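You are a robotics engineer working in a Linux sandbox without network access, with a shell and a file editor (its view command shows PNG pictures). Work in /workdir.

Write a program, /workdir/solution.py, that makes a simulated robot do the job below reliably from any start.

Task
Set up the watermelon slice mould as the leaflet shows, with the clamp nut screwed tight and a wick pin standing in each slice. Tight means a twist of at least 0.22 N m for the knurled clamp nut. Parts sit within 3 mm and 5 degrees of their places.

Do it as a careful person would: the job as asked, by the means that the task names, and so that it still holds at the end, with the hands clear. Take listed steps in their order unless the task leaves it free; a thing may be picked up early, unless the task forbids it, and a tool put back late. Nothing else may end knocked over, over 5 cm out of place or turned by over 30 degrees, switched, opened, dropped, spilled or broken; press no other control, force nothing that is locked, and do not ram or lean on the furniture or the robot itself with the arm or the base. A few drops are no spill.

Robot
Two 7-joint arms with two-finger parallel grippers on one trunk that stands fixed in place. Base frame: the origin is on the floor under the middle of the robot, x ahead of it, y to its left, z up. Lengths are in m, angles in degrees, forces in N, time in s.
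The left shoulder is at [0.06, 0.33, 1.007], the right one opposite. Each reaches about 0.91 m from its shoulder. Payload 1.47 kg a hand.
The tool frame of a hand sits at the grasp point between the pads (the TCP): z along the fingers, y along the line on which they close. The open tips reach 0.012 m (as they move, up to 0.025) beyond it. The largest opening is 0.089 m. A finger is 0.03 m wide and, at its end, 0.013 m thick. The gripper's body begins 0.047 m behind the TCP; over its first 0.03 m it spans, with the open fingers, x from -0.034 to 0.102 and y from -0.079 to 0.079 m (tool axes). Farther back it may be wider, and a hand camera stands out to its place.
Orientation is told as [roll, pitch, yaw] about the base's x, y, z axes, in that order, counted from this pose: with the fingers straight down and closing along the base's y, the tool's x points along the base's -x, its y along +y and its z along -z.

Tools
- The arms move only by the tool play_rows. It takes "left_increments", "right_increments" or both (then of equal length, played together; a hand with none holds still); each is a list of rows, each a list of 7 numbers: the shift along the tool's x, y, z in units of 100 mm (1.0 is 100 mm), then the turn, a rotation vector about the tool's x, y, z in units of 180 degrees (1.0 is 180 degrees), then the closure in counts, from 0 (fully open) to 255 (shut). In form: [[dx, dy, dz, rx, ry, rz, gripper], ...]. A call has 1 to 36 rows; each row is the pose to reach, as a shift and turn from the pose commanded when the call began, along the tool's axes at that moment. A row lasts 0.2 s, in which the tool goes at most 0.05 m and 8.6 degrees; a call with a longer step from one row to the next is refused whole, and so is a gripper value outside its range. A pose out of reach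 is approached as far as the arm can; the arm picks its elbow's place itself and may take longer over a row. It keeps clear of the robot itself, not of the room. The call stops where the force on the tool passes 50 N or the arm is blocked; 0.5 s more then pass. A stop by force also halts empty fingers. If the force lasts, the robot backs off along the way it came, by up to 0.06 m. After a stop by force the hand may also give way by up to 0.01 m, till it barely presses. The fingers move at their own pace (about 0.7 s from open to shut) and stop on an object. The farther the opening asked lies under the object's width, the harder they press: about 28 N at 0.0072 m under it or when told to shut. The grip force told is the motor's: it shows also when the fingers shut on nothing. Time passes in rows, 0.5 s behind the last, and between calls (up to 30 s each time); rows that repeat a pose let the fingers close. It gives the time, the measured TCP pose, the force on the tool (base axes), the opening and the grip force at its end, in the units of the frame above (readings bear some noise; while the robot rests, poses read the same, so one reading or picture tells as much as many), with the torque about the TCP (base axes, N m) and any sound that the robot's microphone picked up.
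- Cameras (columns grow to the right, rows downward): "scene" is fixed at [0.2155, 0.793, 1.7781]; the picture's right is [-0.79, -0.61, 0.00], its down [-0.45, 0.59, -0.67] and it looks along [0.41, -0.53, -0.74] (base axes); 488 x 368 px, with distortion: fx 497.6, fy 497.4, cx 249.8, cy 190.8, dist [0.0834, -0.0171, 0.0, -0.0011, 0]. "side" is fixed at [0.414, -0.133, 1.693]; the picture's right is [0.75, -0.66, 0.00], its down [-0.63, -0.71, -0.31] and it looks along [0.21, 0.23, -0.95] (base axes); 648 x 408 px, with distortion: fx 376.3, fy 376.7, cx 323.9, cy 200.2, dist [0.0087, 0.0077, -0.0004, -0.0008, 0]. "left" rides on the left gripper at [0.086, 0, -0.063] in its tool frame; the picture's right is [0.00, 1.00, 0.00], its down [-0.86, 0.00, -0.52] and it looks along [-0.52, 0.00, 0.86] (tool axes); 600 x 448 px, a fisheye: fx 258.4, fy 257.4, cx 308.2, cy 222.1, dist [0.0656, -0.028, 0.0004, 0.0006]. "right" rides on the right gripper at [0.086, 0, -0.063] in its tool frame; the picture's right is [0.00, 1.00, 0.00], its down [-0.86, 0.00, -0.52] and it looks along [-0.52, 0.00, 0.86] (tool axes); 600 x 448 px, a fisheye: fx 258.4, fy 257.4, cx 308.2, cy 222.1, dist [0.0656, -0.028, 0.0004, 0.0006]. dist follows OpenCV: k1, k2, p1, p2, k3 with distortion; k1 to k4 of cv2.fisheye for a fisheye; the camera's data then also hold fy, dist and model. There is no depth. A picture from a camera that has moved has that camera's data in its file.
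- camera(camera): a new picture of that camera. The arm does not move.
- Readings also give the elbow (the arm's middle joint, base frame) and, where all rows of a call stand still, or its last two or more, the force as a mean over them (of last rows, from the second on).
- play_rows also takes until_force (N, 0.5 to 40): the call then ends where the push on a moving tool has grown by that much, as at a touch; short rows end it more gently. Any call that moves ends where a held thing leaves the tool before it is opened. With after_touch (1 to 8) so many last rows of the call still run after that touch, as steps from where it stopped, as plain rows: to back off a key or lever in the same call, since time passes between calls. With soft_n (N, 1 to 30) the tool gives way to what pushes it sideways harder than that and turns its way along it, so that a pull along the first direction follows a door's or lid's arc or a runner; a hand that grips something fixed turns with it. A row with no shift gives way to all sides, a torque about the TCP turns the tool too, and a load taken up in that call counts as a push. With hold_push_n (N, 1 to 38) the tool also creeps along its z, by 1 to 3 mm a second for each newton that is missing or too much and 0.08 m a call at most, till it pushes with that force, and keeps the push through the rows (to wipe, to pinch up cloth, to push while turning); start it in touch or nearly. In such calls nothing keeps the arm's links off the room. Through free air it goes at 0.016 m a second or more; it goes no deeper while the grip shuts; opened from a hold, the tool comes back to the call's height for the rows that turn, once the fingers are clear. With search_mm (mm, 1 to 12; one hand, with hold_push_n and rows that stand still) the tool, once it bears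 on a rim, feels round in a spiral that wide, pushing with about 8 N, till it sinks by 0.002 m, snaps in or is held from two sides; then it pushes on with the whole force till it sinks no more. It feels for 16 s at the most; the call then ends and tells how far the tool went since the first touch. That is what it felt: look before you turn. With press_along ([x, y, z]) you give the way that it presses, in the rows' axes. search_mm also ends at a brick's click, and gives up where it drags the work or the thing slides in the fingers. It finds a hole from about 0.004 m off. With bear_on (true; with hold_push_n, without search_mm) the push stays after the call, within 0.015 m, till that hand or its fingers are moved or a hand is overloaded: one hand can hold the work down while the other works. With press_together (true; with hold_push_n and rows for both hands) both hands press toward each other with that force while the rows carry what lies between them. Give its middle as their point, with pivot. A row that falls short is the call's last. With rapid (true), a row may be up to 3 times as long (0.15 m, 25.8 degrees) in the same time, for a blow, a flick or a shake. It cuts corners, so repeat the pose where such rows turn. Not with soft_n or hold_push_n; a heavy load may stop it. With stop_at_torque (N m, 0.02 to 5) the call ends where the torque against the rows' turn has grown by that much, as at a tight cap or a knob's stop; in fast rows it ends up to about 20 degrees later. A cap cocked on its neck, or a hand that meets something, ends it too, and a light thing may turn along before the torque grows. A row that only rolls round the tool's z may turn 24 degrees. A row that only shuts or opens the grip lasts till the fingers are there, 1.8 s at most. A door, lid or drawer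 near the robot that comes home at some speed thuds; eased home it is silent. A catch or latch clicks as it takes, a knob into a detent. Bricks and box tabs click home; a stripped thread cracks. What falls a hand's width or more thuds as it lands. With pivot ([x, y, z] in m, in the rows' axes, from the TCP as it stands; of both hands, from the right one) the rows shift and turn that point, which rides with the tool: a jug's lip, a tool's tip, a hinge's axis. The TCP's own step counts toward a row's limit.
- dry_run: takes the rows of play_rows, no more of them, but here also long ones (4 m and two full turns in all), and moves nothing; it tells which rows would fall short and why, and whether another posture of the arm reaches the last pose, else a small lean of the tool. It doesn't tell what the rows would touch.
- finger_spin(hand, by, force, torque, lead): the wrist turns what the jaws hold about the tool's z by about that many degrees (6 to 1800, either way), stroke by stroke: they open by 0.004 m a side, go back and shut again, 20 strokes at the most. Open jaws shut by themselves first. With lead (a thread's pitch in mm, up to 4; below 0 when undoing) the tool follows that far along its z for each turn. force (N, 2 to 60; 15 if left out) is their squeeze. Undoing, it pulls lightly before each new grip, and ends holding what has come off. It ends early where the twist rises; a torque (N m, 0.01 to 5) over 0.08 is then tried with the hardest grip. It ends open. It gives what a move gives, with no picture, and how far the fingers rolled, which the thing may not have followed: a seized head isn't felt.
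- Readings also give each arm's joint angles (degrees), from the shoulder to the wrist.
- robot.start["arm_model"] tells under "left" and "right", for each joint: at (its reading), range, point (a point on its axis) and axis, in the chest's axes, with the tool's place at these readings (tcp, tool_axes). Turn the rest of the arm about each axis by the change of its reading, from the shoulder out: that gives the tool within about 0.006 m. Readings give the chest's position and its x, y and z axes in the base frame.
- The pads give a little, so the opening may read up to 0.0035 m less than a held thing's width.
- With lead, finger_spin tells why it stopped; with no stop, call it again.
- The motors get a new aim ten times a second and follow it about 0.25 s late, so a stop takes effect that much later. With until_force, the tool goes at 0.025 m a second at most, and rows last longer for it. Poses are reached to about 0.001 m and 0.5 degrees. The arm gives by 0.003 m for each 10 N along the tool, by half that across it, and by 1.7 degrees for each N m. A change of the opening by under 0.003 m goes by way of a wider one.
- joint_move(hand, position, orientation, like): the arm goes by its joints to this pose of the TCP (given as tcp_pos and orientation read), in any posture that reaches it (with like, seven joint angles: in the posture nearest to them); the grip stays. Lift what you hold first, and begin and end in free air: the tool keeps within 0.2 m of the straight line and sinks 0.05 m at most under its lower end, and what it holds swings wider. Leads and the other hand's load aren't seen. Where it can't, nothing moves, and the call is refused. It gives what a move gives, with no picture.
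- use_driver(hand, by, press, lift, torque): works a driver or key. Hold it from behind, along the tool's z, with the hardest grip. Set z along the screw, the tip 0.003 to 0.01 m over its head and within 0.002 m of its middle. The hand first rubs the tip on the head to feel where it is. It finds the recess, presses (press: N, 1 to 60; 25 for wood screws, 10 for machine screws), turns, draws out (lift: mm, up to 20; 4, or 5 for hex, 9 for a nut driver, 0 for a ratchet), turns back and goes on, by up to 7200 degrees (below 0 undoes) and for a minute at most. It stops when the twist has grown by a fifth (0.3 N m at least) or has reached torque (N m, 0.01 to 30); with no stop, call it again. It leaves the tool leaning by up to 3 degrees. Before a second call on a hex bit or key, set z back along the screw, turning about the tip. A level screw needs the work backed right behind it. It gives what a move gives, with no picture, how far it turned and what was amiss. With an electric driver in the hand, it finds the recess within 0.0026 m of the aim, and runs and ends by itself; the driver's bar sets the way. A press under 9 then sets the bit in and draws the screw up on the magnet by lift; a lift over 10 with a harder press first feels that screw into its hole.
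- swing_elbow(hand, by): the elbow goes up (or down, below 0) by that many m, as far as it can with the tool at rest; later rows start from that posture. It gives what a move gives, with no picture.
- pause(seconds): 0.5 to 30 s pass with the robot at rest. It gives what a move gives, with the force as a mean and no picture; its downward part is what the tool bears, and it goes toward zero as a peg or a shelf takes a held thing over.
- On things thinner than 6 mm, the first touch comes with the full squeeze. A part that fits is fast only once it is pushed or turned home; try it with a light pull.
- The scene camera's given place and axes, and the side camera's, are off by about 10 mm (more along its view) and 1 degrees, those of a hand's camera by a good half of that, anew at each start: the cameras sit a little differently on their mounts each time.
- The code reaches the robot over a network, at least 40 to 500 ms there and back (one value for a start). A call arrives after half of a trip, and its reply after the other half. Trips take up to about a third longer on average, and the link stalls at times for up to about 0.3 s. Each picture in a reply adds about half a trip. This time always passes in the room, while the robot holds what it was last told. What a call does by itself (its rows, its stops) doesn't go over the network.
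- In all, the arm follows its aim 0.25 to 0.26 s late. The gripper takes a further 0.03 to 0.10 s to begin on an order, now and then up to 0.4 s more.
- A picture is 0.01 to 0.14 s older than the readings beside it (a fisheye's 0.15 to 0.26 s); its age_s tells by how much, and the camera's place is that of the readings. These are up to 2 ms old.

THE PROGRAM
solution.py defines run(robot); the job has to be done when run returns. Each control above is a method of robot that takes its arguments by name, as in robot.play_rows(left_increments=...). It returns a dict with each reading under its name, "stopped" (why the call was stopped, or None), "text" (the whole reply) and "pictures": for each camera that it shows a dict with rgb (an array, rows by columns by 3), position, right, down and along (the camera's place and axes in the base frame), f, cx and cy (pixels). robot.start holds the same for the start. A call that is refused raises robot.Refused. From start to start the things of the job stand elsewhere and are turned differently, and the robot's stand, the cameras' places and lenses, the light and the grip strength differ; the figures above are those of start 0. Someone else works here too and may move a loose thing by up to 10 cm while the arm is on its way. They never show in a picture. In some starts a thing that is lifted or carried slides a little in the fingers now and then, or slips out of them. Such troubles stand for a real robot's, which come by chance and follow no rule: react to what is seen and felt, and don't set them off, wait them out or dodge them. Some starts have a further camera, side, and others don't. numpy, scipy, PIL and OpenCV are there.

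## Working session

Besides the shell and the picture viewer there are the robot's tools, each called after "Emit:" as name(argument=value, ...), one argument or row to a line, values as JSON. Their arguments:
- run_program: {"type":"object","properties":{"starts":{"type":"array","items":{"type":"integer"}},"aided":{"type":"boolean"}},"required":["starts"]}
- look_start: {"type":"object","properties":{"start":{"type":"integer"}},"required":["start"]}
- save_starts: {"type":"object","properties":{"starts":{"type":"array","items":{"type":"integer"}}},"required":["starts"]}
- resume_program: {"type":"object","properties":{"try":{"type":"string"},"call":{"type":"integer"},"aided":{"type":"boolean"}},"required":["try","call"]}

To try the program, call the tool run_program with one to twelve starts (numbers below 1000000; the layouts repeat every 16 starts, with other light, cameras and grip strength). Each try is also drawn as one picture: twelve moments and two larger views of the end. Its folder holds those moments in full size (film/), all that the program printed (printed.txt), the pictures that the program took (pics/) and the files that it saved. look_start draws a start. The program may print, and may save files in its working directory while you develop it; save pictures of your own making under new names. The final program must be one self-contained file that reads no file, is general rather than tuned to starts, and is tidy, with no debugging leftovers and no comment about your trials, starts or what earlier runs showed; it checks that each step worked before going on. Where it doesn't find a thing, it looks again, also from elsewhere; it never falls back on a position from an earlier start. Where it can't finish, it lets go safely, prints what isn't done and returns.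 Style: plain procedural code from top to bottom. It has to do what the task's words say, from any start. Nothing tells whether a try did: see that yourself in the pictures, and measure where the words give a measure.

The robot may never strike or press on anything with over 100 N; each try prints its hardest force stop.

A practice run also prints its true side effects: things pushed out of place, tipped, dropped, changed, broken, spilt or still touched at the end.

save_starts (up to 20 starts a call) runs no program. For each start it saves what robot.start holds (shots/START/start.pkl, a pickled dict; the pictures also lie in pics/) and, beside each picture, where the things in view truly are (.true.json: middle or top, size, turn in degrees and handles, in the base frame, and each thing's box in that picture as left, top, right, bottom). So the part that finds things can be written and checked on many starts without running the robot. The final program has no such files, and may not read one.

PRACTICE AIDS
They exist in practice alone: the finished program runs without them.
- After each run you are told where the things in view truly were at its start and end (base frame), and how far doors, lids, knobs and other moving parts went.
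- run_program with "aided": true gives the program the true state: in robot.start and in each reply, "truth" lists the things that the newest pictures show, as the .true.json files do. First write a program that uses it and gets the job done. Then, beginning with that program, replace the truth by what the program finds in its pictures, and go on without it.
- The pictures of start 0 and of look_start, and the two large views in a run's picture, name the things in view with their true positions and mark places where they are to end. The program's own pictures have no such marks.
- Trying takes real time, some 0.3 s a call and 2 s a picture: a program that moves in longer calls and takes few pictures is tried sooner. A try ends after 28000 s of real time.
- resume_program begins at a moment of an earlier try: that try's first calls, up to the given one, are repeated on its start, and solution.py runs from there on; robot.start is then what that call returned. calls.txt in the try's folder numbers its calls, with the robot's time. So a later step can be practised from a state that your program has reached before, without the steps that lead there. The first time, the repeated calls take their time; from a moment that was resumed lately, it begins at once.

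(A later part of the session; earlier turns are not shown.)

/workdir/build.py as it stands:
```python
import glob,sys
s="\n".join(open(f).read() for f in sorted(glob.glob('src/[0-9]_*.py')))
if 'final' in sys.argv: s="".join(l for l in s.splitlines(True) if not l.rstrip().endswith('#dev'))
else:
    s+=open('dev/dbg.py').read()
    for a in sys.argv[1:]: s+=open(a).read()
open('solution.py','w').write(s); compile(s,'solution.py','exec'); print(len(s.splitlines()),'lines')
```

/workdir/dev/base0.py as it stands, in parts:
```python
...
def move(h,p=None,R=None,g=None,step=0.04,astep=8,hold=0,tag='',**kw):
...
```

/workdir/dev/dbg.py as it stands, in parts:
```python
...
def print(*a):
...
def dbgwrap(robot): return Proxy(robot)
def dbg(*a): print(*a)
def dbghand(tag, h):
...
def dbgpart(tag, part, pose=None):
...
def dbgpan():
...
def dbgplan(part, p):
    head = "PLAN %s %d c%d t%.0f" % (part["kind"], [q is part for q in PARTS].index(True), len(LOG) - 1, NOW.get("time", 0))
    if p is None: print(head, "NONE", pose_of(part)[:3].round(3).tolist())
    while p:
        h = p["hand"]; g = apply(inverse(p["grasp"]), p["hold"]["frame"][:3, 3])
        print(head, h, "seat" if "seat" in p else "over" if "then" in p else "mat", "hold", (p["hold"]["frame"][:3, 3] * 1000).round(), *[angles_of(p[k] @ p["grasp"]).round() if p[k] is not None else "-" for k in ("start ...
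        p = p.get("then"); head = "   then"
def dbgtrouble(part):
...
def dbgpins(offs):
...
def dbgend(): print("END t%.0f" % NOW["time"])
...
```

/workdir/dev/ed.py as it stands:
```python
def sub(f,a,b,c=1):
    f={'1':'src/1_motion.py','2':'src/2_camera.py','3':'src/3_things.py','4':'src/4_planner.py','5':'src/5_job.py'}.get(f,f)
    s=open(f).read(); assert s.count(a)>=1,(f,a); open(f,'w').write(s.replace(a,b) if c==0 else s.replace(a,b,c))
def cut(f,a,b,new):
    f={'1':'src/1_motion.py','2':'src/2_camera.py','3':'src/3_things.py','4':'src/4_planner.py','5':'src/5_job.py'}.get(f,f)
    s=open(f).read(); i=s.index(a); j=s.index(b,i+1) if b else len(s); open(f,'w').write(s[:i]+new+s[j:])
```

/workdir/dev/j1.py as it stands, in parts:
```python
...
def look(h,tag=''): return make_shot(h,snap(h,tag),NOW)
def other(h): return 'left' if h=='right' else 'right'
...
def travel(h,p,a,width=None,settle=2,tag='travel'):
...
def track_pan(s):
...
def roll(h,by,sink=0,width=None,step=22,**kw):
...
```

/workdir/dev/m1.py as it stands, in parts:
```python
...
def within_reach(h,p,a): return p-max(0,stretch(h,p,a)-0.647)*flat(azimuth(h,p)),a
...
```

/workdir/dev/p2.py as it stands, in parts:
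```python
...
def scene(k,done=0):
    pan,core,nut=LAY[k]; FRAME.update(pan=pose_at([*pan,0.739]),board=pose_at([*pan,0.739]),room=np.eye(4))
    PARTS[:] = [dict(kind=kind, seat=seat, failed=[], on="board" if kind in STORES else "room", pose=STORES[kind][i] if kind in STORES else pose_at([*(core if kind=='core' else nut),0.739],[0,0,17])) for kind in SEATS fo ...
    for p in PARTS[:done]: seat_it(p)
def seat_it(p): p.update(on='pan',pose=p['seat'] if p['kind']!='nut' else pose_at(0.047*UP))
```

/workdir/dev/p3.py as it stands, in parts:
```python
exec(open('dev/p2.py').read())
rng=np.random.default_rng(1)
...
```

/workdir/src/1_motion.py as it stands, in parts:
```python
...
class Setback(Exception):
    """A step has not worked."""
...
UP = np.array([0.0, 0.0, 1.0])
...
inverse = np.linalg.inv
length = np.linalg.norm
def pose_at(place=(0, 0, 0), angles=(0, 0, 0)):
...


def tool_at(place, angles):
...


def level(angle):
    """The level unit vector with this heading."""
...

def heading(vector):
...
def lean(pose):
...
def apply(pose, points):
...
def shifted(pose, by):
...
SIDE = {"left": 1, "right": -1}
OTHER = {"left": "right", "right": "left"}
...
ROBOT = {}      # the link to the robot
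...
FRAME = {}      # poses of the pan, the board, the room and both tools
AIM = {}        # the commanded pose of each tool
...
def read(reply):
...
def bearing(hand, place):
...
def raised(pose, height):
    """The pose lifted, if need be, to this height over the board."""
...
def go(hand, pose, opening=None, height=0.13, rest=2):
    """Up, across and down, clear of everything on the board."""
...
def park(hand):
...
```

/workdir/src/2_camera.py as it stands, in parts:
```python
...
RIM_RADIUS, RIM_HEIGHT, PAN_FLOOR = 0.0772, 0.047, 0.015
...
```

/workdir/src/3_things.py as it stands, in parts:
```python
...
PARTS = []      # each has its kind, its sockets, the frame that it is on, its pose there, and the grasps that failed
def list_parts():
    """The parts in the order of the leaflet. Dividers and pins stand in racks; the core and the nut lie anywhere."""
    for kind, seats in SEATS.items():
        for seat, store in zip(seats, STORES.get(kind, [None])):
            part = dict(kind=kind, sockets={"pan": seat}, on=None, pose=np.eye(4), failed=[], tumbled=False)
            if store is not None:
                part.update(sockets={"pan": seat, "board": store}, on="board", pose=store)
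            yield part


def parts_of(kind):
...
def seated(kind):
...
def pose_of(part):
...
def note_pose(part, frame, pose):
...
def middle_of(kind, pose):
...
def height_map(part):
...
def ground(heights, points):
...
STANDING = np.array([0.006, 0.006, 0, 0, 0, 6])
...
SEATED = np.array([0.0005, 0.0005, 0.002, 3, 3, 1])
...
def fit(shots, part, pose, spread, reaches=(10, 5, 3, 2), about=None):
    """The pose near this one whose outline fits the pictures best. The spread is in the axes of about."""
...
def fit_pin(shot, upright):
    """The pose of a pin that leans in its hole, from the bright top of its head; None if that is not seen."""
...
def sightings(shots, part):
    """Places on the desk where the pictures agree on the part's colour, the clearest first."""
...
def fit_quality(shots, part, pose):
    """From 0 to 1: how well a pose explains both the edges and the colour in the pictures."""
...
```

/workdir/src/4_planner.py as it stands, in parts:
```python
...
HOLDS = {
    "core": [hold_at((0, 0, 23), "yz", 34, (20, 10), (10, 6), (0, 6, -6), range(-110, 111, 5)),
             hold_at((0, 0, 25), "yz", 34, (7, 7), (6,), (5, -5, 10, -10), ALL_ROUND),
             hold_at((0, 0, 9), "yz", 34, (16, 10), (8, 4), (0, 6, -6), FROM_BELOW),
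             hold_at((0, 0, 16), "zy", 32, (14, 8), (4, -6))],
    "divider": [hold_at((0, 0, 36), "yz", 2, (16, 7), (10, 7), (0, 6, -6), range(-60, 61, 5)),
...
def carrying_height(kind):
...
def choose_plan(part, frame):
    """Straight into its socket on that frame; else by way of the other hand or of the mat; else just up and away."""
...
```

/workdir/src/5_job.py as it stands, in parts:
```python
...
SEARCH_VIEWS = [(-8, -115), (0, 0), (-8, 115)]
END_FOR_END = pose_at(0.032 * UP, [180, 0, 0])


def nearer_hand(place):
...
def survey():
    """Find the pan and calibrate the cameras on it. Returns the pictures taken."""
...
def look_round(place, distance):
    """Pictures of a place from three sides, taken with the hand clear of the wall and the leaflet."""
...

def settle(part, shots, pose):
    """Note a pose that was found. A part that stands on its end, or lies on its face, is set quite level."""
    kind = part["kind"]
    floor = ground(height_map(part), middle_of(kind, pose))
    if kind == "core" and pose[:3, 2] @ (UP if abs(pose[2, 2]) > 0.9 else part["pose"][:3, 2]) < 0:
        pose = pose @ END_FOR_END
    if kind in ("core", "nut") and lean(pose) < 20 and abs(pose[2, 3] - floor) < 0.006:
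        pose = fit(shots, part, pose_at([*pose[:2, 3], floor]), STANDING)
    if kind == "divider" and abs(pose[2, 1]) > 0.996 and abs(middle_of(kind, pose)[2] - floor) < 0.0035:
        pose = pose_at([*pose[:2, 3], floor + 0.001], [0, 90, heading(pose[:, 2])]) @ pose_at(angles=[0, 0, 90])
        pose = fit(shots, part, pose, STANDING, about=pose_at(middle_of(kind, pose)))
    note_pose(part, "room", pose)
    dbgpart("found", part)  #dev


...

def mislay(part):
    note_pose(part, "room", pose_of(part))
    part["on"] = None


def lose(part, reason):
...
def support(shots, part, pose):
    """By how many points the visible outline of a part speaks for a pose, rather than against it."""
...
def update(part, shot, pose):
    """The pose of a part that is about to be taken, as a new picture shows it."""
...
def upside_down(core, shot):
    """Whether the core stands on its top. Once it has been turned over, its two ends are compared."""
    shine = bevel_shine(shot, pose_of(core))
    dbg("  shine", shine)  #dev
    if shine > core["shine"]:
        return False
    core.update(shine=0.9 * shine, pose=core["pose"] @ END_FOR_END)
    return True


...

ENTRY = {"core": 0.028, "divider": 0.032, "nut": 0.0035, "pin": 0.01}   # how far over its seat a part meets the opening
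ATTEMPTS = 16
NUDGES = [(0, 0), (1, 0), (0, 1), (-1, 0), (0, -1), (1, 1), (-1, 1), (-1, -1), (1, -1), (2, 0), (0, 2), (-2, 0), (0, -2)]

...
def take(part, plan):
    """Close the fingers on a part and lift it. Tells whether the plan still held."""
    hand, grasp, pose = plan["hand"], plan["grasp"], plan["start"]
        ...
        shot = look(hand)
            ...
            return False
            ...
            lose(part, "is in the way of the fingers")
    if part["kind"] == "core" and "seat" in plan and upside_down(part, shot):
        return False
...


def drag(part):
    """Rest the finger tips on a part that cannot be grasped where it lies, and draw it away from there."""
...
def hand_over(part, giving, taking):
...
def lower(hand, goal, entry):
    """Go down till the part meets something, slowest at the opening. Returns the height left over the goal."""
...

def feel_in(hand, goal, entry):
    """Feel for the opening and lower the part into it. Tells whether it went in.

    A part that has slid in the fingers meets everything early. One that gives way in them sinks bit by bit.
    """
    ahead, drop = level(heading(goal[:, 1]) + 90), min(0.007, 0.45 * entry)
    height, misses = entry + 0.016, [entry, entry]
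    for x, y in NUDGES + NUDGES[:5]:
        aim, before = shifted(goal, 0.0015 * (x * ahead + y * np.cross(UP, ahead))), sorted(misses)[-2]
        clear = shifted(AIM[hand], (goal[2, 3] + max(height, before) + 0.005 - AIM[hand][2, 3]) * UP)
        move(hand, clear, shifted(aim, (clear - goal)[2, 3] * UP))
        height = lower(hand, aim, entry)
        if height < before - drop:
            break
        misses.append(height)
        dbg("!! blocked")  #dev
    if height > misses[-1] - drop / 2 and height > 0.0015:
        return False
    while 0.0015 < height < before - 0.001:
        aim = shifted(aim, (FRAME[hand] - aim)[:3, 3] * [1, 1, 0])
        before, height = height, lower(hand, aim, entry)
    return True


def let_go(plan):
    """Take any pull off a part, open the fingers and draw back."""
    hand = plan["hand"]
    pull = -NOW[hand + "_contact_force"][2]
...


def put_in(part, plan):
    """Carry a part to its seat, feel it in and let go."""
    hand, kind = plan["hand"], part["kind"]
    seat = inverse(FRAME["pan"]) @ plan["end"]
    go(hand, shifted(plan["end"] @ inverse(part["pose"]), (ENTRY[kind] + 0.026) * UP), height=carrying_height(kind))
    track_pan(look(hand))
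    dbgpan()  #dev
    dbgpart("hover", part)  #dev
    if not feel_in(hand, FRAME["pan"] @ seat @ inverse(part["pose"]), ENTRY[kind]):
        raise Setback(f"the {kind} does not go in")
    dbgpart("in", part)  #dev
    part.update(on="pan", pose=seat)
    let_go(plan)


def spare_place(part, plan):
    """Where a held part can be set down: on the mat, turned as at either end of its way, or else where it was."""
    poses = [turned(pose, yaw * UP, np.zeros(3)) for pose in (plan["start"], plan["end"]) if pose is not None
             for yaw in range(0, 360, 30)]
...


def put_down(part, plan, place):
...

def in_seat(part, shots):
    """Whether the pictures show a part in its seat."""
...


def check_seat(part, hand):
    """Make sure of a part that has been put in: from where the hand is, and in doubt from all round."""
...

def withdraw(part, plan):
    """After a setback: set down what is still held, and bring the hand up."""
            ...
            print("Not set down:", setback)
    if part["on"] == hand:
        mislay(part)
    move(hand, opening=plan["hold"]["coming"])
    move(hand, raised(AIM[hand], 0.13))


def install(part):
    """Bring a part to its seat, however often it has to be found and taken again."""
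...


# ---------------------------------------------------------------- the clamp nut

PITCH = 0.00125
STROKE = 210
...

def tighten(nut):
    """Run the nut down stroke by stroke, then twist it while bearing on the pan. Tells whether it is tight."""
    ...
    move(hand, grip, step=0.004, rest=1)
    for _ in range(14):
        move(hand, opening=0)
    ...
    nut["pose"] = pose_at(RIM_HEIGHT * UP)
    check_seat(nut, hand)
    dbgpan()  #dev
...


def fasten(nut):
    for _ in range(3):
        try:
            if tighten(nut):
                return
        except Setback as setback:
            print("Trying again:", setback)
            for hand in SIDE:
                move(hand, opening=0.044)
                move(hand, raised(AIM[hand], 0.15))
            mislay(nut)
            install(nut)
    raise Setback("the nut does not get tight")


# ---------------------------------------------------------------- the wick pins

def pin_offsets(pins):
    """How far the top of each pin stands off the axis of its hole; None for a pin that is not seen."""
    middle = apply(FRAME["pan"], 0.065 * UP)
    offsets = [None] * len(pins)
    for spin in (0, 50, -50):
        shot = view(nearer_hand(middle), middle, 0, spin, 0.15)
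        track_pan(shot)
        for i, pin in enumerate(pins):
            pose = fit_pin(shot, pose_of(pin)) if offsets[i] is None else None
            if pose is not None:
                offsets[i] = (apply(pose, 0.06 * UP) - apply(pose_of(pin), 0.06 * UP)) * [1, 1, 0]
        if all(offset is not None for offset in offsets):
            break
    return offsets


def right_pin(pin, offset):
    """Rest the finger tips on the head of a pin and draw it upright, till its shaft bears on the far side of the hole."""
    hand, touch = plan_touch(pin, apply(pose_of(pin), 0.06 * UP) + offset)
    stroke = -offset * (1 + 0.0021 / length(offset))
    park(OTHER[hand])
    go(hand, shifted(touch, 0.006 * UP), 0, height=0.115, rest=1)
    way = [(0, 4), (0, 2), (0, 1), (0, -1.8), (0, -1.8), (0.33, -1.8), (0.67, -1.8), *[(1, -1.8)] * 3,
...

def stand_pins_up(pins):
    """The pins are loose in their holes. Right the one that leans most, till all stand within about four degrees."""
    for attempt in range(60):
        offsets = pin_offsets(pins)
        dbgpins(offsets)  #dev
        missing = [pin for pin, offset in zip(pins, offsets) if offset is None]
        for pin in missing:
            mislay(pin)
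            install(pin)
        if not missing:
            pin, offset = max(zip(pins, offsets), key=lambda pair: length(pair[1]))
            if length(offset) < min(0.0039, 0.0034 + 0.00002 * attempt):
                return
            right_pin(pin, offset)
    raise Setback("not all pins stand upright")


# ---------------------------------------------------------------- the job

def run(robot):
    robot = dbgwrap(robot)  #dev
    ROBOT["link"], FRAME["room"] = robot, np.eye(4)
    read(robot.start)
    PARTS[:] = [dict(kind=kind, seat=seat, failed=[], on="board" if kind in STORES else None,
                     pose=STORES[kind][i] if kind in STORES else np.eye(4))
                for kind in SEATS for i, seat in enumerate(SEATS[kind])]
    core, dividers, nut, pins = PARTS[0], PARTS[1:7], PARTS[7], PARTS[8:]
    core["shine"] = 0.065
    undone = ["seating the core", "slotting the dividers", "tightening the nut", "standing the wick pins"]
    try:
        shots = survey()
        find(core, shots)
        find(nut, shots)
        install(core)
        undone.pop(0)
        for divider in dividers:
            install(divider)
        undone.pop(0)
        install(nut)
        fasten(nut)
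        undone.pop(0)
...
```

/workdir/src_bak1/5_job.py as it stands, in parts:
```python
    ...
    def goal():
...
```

```bash
cd /workdir; for r in runs/028_* runs/029_*; do awk '/^PLAN/{k=$2} /^   down/{print k, $2}' $r/dbg.txt; done | sort -k1,1 -k2,2g | awk '{a[$1]=a[$1]" "$2} END{for(k in a){n=split(a[k],v," "); s=""; for(i=1;i<=8&&i<=n;i++) s=s" "v[i]; print k, n, s}}'
cat > /tmp/e1.py <<'EOF'
exec(open('dev/ed.py').read())
sub('5','''END_FOR_END = pose_at(0.032 * UP, [180, 0, 0])
''','''END_FOR_END = pose_at(0.032 * UP, [180, 0, 0])
SOCKET_PLAY = {"core": (2.5, 2.5, 2), "divider": (3, 3, 2.5), "nut": (5, 5, 12), "pin": (9, 9, 3.5)}     # mm
''')
cut('5','def settle(','def mislay(','''def note_socket(part, pose):
    """If this pose puts a part in a free socket of its kind, note that. Parts of one kind swap their sockets."""
    kind = part["kind"]
    for owner in parts_of(kind) if kind == "pin" or lean(pose) < 10 else ():
        for frame, socket in owner["sockets"].items():
            off = middle_of(kind, pose) - middle_of(kind, FRAME[frame] @ socket)
            if owner["on"] != frame and length(1000 * off / SOCKET_PLAY[kind]) < 1:
                owner["sockets"][frame], part["sockets"][frame] = part["sockets"][frame], socket
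                part.update(on=frame, pose=socket)
                dbg("  in socket", frame, off * 1000)  #dev
                return True
    return False


def settle(part, shots, pose):
    """Note a pose that was found. A part that stands on its end, or lies on its face, is set quite level."""
    kind = part["kind"]
    floor = ground(height_map(part), middle_of(kind, pose))
    if kind == "core" and pose[:3, 2] @ (UP if abs(pose[2, 2]) > 0.9 else part["pose"][:3, 2]) < 0:
        pose = pose @ END_FOR_END
    if kind in ("core", "nut") and lean(pose) < 20 and abs(pose[2, 3] - floor) < 0.006:
        pose = fit(shots, part, pose_at([*pose[:2, 3], floor]), STANDING)
    if kind == "divider" and abs(pose[2, 1]) > 0.996 and abs(middle_of(kind, pose)[2] - floor) < 0.0035:
        pose = pose_at([*pose[:2, 3], floor + 0.001], [0, 90, heading(pose[:, 2])]) @ pose_at(angles=[0, 0, 90])
        pose = fit(shots, part, pose, STANDING, about=pose_at(middle_of(kind, pose)))
    if not note_socket(part, pose):
        note_pose(part, "room", pose)
        part["tumbled"] |= lean(pose) > 20
    dbgpart("found", part)  #dev


def find(part, shots=None):
    """Search for a part: in the pictures given, round the place where it was last, then all over the board."""
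    spots = [middle_of(part["kind"], part["pose"])] + [apply(FRAME["board"], (0.03, y, 0)) for y in (0, 0.25, -0.25)]
    visited, glimpses = [], []
    for spot in spots:
        wide = shots or look_round(np.r_[spot[:2], FRAME["board"][2, 3]], 0.28)
        for place in sightings(wide, part):
            if sum(length(place - other) < 0.012 for other in visited) > 1:
                continue
            visited.append(place)
            close = shots or look_round(place, 0.17)
            pose, quality = (search_pin if part["kind"] == "pin" else search_pose)(close, part, place)
            dbg("search", part["kind"], place, quality)  #dev
            if part["kind"] == "pin" and fit_quality(close, part, pose) > 0.3 and note_socket(part, pose):
                return None
            if quality > 0.5:
                return settle(part, close, pose)
            glimpses.append((quality, close, pose))
        shots = None
    quality, close, pose = max(glimpses, key=lambda glimpse: glimpse[0], default=(0, None, None))
    if quality < 0.15:
        raise Setback(f"the {part['kind']} was not found")
    return settle(part, close, pose)


''')
sub('5','''    if shine > core["shine"]:''','''    if shine > core.get("shine", 0.075 if core["tumbled"] else 0.04):''')
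sub('5','''ENTRY = {"core": 0.028, "divider": 0.032, "nut": 0.0035, "pin": 0.01}   # how far over its seat a part meets the opening
ATTEMPTS = 16
''','''# How far over its place in a socket a part meets the opening.
ENTRY = {"pan": {"core": 0.028, "divider": 0.032, "nut": 0.0035, "pin": 0.01}, "board": {"divider": 0.0145, "pin": 0.019}}
''')
sub('5','"seat" in plan and upside_down','"into" in plan and upside_down')
cut('5','def feel_in(','def let_go(','''def feel_in(hand, goal, entry):
    """Feel for the opening and lower the part into it. Returns the height left over the goal, or None.

    A part that has slid in the fingers meets everything early. One that gives way in them sinks bit by bit.
    """
    ahead, drop = level(heading(goal[:, 1]) + 90), min(0.007, 0.45 * entry)
    height, misses, strays = entry + 0.016, [entry, entry], []
    for x, y in NUDGES + NUDGES[:5]:
        strays.append((FRAME[hand] - AIM[hand])[:3, 3] * [1, 1, 0])
        aim = shifted(goal, 0.0015 * (x * ahead + y * np.cross(UP, ahead)) - sum(strays) / (len(strays) + 1.5))
        before = sorted(misses)[-2]
        clear = shifted(AIM[hand], (goal[2, 3] + max(height, before) + 0.005 - AIM[hand][2, 3]) * UP)
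        move(hand, clear, shifted(aim, (clear - goal)[2, 3] * UP))
        height = lower(hand, aim, entry)
        if height < before - drop:
            break
        misses.append(height)
        dbg("!! blocked")  #dev
    if height > misses[-1] - drop / 2 and height > 0.0015:
        return None
    while 0.0015 < height < before - 0.001:
        aim = shifted(aim, (FRAME[hand] - AIM[hand])[:3, 3] * [1, 1, 0])
        before, height = height, lower(hand, aim, entry)
    return height


''')
cut('5','def put_in(','def spare_place(','''def put_in(part, plan):
    """Carry a part to its socket, feel it in and let go. A pin has to meet the bottom of its hole."""
    hand, frame, kind = plan["hand"], plan["into"], part["kind"]
    socket, entry = inverse(FRAME[frame]) @ plan["end"], ENTRY[frame][kind]
    go(hand, shifted(plan["end"] @ inverse(part["pose"]), (entry + 0.026) * UP), height=carrying_height(kind))
    if frame == "pan":
        track_pan(look(hand))
    dbgpan()  #dev
    dbgpart("hover", part)  #dev
    height = feel_in(hand, FRAME[frame] @ socket @ inverse(part["pose"]), entry)
    if height is None or kind == "pin" and height < -0.0035:
        raise Setback(f"the {kind} does not go in")
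    dbgpart("in", part)  #dev
    part.update(on=frame, pose=socket)
    let_go(plan)


''')
cut('5','def in_seat(','def withdraw(','''def in_socket(part, shots):
    """Whether the pictures show a part in its socket."""
    socket = pose_of(part)
    if part["kind"] == "pin":
        return any(pose is not None and lean(pose) < 10 for pose in (fit_pin(shot, socket) for shot in shots))
    pose = fit(shots, part, socket, SEATED)
    dbgpart("seated", part, pose)  #dev
    dbg("  off", (pose - socket)[:3, 3] * 1000, lean(pose))  #dev
    return support(shots, part, pose) > 6 and length((pose - socket)[:3, 3]) < 0.003 and lean(pose) < 5


def check_socket(part, hand):
    """Make sure of a part that has been put in: from where the hand is, and in doubt from all round."""
    shot = look(hand)
    if part["on"] == "pan":
        track_pan(shot)
    if not (in_socket(part, [shot]) or in_socket(part, look_round(middle_of(part["kind"], pose_of(part)), 0.17))):
        lose(part, "is not in its socket")


def carry_out(part, plan):
    """Move a part as planned, as far as that goes."""
    try:
        if not take(part, plan):
            return
        if "then" in plan:
            hand_over(part, plan, plan["then"])
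            plan = plan["then"]
        if "into" in plan:
            put_in(part, plan)
            check_socket(part, plan["hand"])
        else:
            put_down(part, plan, spare_place(part, plan) if plan["end"] is None else plan["end"])
    except Setback as setback:
        print("Trying again:", setback)
        dbgtrouble(part)  #dev
        withdraw(part, plan.get("then", plan) if part["on"] == OTHER[plan["hand"]] else plan)


''')
sub('5','''    if part["on"] == hand:
        mislay(part)
''','''    if part["on"] == hand:
        mislay(part)
        part["tumbled"] = True
''')
cut('5','def install(','# ---------------------------------------------------------------- the clamp nut','')
cut('5','def tighten(','    for _ in range(14):','''def reach_round(nut, spin):
    """Bring the open fingers round the knob of the nut. Returns the hand and the pose from which it came."""
    knob = apply(pose_of(nut), 0.049 * UP)
    hand = nearer_hand(knob)
    grip = tool_at(knob, [0, 0, bearing(hand, knob) + 180 + spin])
    above, near, grip = (within_reach(hand, shifted(grip, z * UP), knob, 0.646) for z in (0.04, 0.012, 0))
    travel(hand, above, 0.044)
    move(hand, near, step=0.02)
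    move(hand, grip, step=0.004, rest=1)
    return hand, above


def tighten(nut):
    """Run the nut down stroke by stroke, then twist it while bearing on the pan. Tells whether it is tight."""
    hand, above = reach_round(nut, STROKE / 2)
''')
sub('5','check_seat(nut, hand)','check_socket(nut, hand)')
cut('5','def fasten(','# ---------------------------------------------------------------- the wick pins','''def fasten(nut):
    """Tighten the nut, unless it turns out to have come off the stud."""
    for _ in range(3):
        try:
            nut["tight"] = tighten(nut)
        except Setback as setback:
            print("Trying again:", setback)
            for hand in SIDE:
                move(hand, opening=0.044)
                move(hand, raised(AIM[hand], 0.15))
            mislay(nut)
            find(nut)
        if nut["tight"] or nut["on"] != "pan":
            return
    raise Setback("the nut does not get tight")


def unscrew(nut):
    """Loosen the nut while bearing on the pan, then run it up till it sits free on the stud."""
    hand, above = reach_round(nut, 30 - STROKE / 2)
    move(hand, opening=0)
    move(hand, shifted(AIM[hand], -0.005 * UP), rest=3)
    roll(hand, -30, stop_at_torque=1)
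    move(hand, shifted(AIM[hand], 0.005 * UP), opening=0.042)
    roll(hand, STROKE)
    for stroke in range(12):
        if stroke:
            roll(hand, STROKE)
        move(hand, opening=0)
        roll(hand, -STROKE, -PITCH * STROKE / 360, stop_at_torque=1)
        dbghand("undone", hand)  #dev
        move(hand, opening=0.042)
    move(hand, shifted(AIM[hand], 0.04 * UP), rest=2)
    nut.update(tight=False, pose=nut["sockets"]["pan"])
    check_socket(nut, hand)
    dbgpan()  #dev


''')
cut('5','def stand_pins_up(',None,'''def stand_pins_up(pins):
    """The pins are loose in their holes. Right the one that leans most, till all stand within about four degrees.

    Tells whether they do. A pin that is not seen in its hole has to be found again.
    """
    for attempt in range(60):
        offsets = pin_offsets(pins)
        dbgpins(offsets)  #dev
        for pin, offset in zip(pins, offsets):
            if offset is None:
                mislay(pin)
                return False
        pin, offset = max(zip(pins, offsets), key=lambda pair: length(pair[1]))
        if length(offset) < min(0.0039, 0.0034 + 0.00002 * attempt):
            return True
        right_pin(pin, offset)
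    raise Setback("not all pins stand upright")


# ---------------------------------------------------------------- the job

def is_due(part):
    """Whether all that the leaflet puts in before this kind of part is in the pan."""
    return all(other["on"] == "pan" for other in itertools.takewhile(lambda other: other["kind"] != part["kind"], PARTS))


def lies_in_pan(part):
    off_middle = (middle_of(part["kind"], pose_of(part)) - FRAME["pan"][:3, 3])[:2]
    return part["on"] == "room" and length(off_middle) < RIM_RADIUS


def make_room(part):
    """Take out the pins, the nut and the two dividers next to a part that has fallen into the pan."""
    dbg("MAKE ROOM")  #dev
    place = apply(pose_of(part), 0.024 * UP)
    for pin in seated("pin"):
        bring(pin, inward=False)
    for nut in seated("nut"):
        unscrew(nut)
        bring(nut, inward=False)
    free = [divider for divider in seated("divider") if choose_plan(divider, "board")]
    for divider in sorted(free, key=lambda divider: length(middle_of("divider", pose_of(divider)) - place))[:2]:
        bring(divider, inward=False)
    mislay(part)


def bring(part, inward):
    """Bring a part into the pan, or out of it, however often it has to be found and taken again."""
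    for attempt in range(20):
        if part["on"] is None:
            find(part)
        frame = "pan" if inward and is_due(part) else "board"
        if part["on"] == frame or frame not in part["sockets"] and part["on"] == "room" and not lies_in_pan(part):
            return
        plan = choose_plan(part, frame)
        dbgplan(part, plan)  #dev
        if (plan is None or attempt % 5 == 4) and lies_in_pan(part) and seated("divider"):
            make_room(part)
        elif plan is None:
            drag(part)
        else:
            carry_out(part, plan)
    raise Setback(f"a {part['kind']} could not be put in its place")


def set_up():
    """Always do the first step of the leaflet that is open."""
    core, nut = parts_of("core") + parts_of("nut")
    shots = survey()
    find(core, shots)
    find(nut, shots)
    for _ in range(60):
        waiting = [part for part in PARTS if part["on"] != "pan"]
        if nut["on"] == "pan" and not nut["tight"]:
            fasten(nut)
        elif waiting:
            bring(waiting[0], inward=True)
        elif stand_pins_up(parts_of("pin")):
            return
    raise Setback("parts keep leaving their places")


def open_steps():
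    done = {"seating the core": seated("core"), "slotting the dividers": len(seated("divider")) == 6,
            "tightening the nut": parts_of("nut")[0]["tight"], "standing the wick pins": False}
    return [step for step in done if not done[step]]


def run(robot):
    robot = dbgwrap(robot)  #dev
    ROBOT["link"], FRAME["room"] = robot, np.eye(4)
    PARTS[:] = list_parts()
    read(robot.start)
    try:
        set_up()
        print("The mould is set up.")
    except Setback as setback:
        print(f"Stopped, since {setback}. Not done: {', '.join(open_steps())}.")
    for hand in SIDE if "pan" in FRAME else ():
        try:
            park(hand)
        except Setback as setback:
            print(f"The {hand} hand is not parked: {setback}")
    dbgend()  #dev
''')
sub('3','failed=[], tumbled=False)','failed=[], tumbled=False, tight=False)')
sub('dev/dbg.py','"seat" if "seat" in p else','("seat" if p["into"] == "pan" else "rack") if "into" in p else')
sub('dev/dbg.py','"" if "seat" in p or','"" if "into" in p or')
cut('dev/p2.py','    PARTS[:] =','    for p in PARTS[:done]','''    PARTS[:] = list_parts()
    for p in PARTS:
        if p["on"] is None: p.update(on="room",pose=pose_at([*(core if p["kind"]=='core' else nut),0.739],[0,0,17]))
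''')
sub('dev/p2.py',"p['seat']","p['sockets']['pan']")
EOF
python3 /tmp/e1.py && python3 build.py && grep -n "seat\b\|_seat\|install" src/*.py | head -20
```

```text
core 25  -0.3 -0.3 -0.1 -0.1 -0.1 -0.1 -0.1 -0.1
divider 288  -0.9 -0.4 -0.4 -0.4 -0.4 -0.3 -0.3 -0.3
nut 36  -0.6 -0.6 -0.6 -0.5 -0.4 -0.4 -0.4 -0.4
pin 214  -4.1 -0.7 -0.7 -0.7 -0.6 -0.6 -0.6 -0.6
1763 lines
src/3_things.py:39:        for seat, store in zip(seats, STORES.get(kind, [None])):
src/3_things.py:40:            part = dict(kind=kind, sockets={"pan": seat}, on=None, pose=np.eye(4), failed=[], tumbled=False, tight=False)
src/3_things.py:42:                part.update(sockets={"pan": seat, "board": store}, on="board", pose=store)
```

```bash
cd /workdir; cat > dev/p5.py <<'EOF'
exec(open('dev/p2.py').read())
import multiprocessing as mp
def one(k):
    scene(k); out=[]; t=time.time()
    for p in PARTS:
        plan=choose_plan(p,'pan')
        out.append('-' if plan is None else ('%s%d'%(plan['hand'][0],[h is plan['hold'] for h in HOLDS[p['kind']]].index(True)) if 'into' in plan else 'O' if 'then' in plan else 'M'))
        seat_it(p)
    back=[]
    for p in PARTS[8:]+PARTS[7:8]:
        plan=choose_plan(p,'board')
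        back.append('-' if plan is None else ('%s%d'%(plan['hand'][0],[h is plan['hold'] for h in HOLDS[p['kind']]].index(True)) if 'into' in plan else 'O' if 'then' in plan else 'M'))
        if p['kind']=='pin': p.update(on='board',pose=p['sockets']['board'])
        else: p.update(on='room',pose=plan['end'])
    for p in PARTS[1:7]:
        plan=choose_plan(p,'board')
        back.append('-' if plan is None else ('%s%d'%(plan['hand'][0],[h is plan['hold'] for h in HOLDS[p['kind']]].index(True)) if 'into' in plan else 'O' if 'then' in plan else 'M'))
    return k,' '.join(out),'|',' '.join(back),round(time.time()-t)
with mp.Pool(4) as P:
    for r in P.map(one,range(16)): print(*r)
EOF
nproc; OMP_NUM_THREADS=1 python3 dev/p5.py
```

```text
2
Still running in the background as job /tmp/bash_jobs.1000/dc2848787aa0 (pid 1954).
```

```bash
cat /tmp/bash_jobs.1000/dc2848787aa0/stdout /tmp/bash_jobs.1000/dc2848787aa0/stderr
```

```text
2
0 l0 l0 l0 l0 l0 l0 l0 r0 l0 l0 r0 r0 r0 r0 | l1 l1 r1 r1 r1 r1 M l0 l0 l0 l0 l0 l0 177
1 l0 l0 l0 l0 l0 l0 l0 r0 r0 l0 r0 r0 r0 r0 | r1 l1 r1 r1 r1 r1 M l0 l0 l0 l0 l0 l0 209
2 l0 l0 l0 l0 l0 l0 l0 l0 r0 r0 r0 r0 r0 r0 | r1 r1 r1 r1 r1 r1 M l1 l1 l1 l0 l0 l0 166
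3 l0 l0 l0 l0 l0 l0 l0 l0 l0 l0 r0 l0 r0 r0 | l1 l1 r1 l1 r1 r1 M l0 l0 l0 l0 l0 l0 207
4 l0 l0 l0 l0 l0 l0 l0 l0 l0 l0 r0 l0 r0 r0 | l1 l1 r1 l1 r1 r1 M l0 l0 l0 l0 l0 l0 218
5 l0 l0 l0 l0 l0 l0 l0 r0 r0 l0 r0 r0 r0 r0 | r1 l1 r1 r1 r1 r1 M l0 l0 l0 l0 l0 l0 218
6 l0 l0 l0 l0 l0 l0 l0 l0 r0 l0 r0 r0 r0 r0 | r1 l1 r1 r1 r1 r1 M l0 l0 l0 l0 l0 l0 228
7 l0 l0 l0 l0 l0 l0 l0 r0 l0 l0 r0 l0 r0 r0 | l1 l1 r1 l1 r1 r1 M l0 l0 l0 l0 l0 l0 227
8 l0 l0 l0 l0 l0 l0 l0 r0 l0 l0 r0 l0 r0 r0 | l1 l1 r1 l1 r1 r1 M l0 l0 l0 l0 l0 l0 229
9 l0 l0 l0 l0 l0 l0 l0 r0 l0 l0 r0 l0 r0 r0 | l1 l1 r1 l1 r1 r1 M l0 l0 l0 l0 l0 l0 229
10 r0 r0 l0 r0 l0 l0 l0 r0 r0 r0 r0 r0 r0 r0 | r1 l1 r1 r1 r1 r1 M r0 l0 r1 l0 l0 l0 211
11 l0 l0 l0 l0 l0 l0 l0 l0 l0 l0 l0 r0 r0 r0 | l1 l1 l1 r1 r1 r1 M l1 l1 l1 l0 l0 l0 151
12 r0 l0 l0 l0 l0 l0 l0 r0 l0 l0 r0 l0 r0 r0 | l1 l1 r1 l1 r1 r1 M l0 l0 l0 l0 l0 l0 220
13 l0 l0 l0 l0 l0 l0 l0 r0 l0 l0 l0 r0 l0 r0 | l1 l1 l1 r1 l1 r1 M l0 l0 l0 l0 l0 l0 209
14 l0 l0 l0 l0 l0 l0 l0 r0 l0 l0 l0 r0 l0 r0 | l1 l1 l1 r1 l1 r1 M l0 l0 l0 l0 l0 l0 209
15 r0 l0 l0 l0 l0 l0 l0 r0 l0 l0 l0 l0 l0 r0 | l1 l1 l1 l1 r1 r1 M l0 l0 l0 l0 l0 l0 181
```

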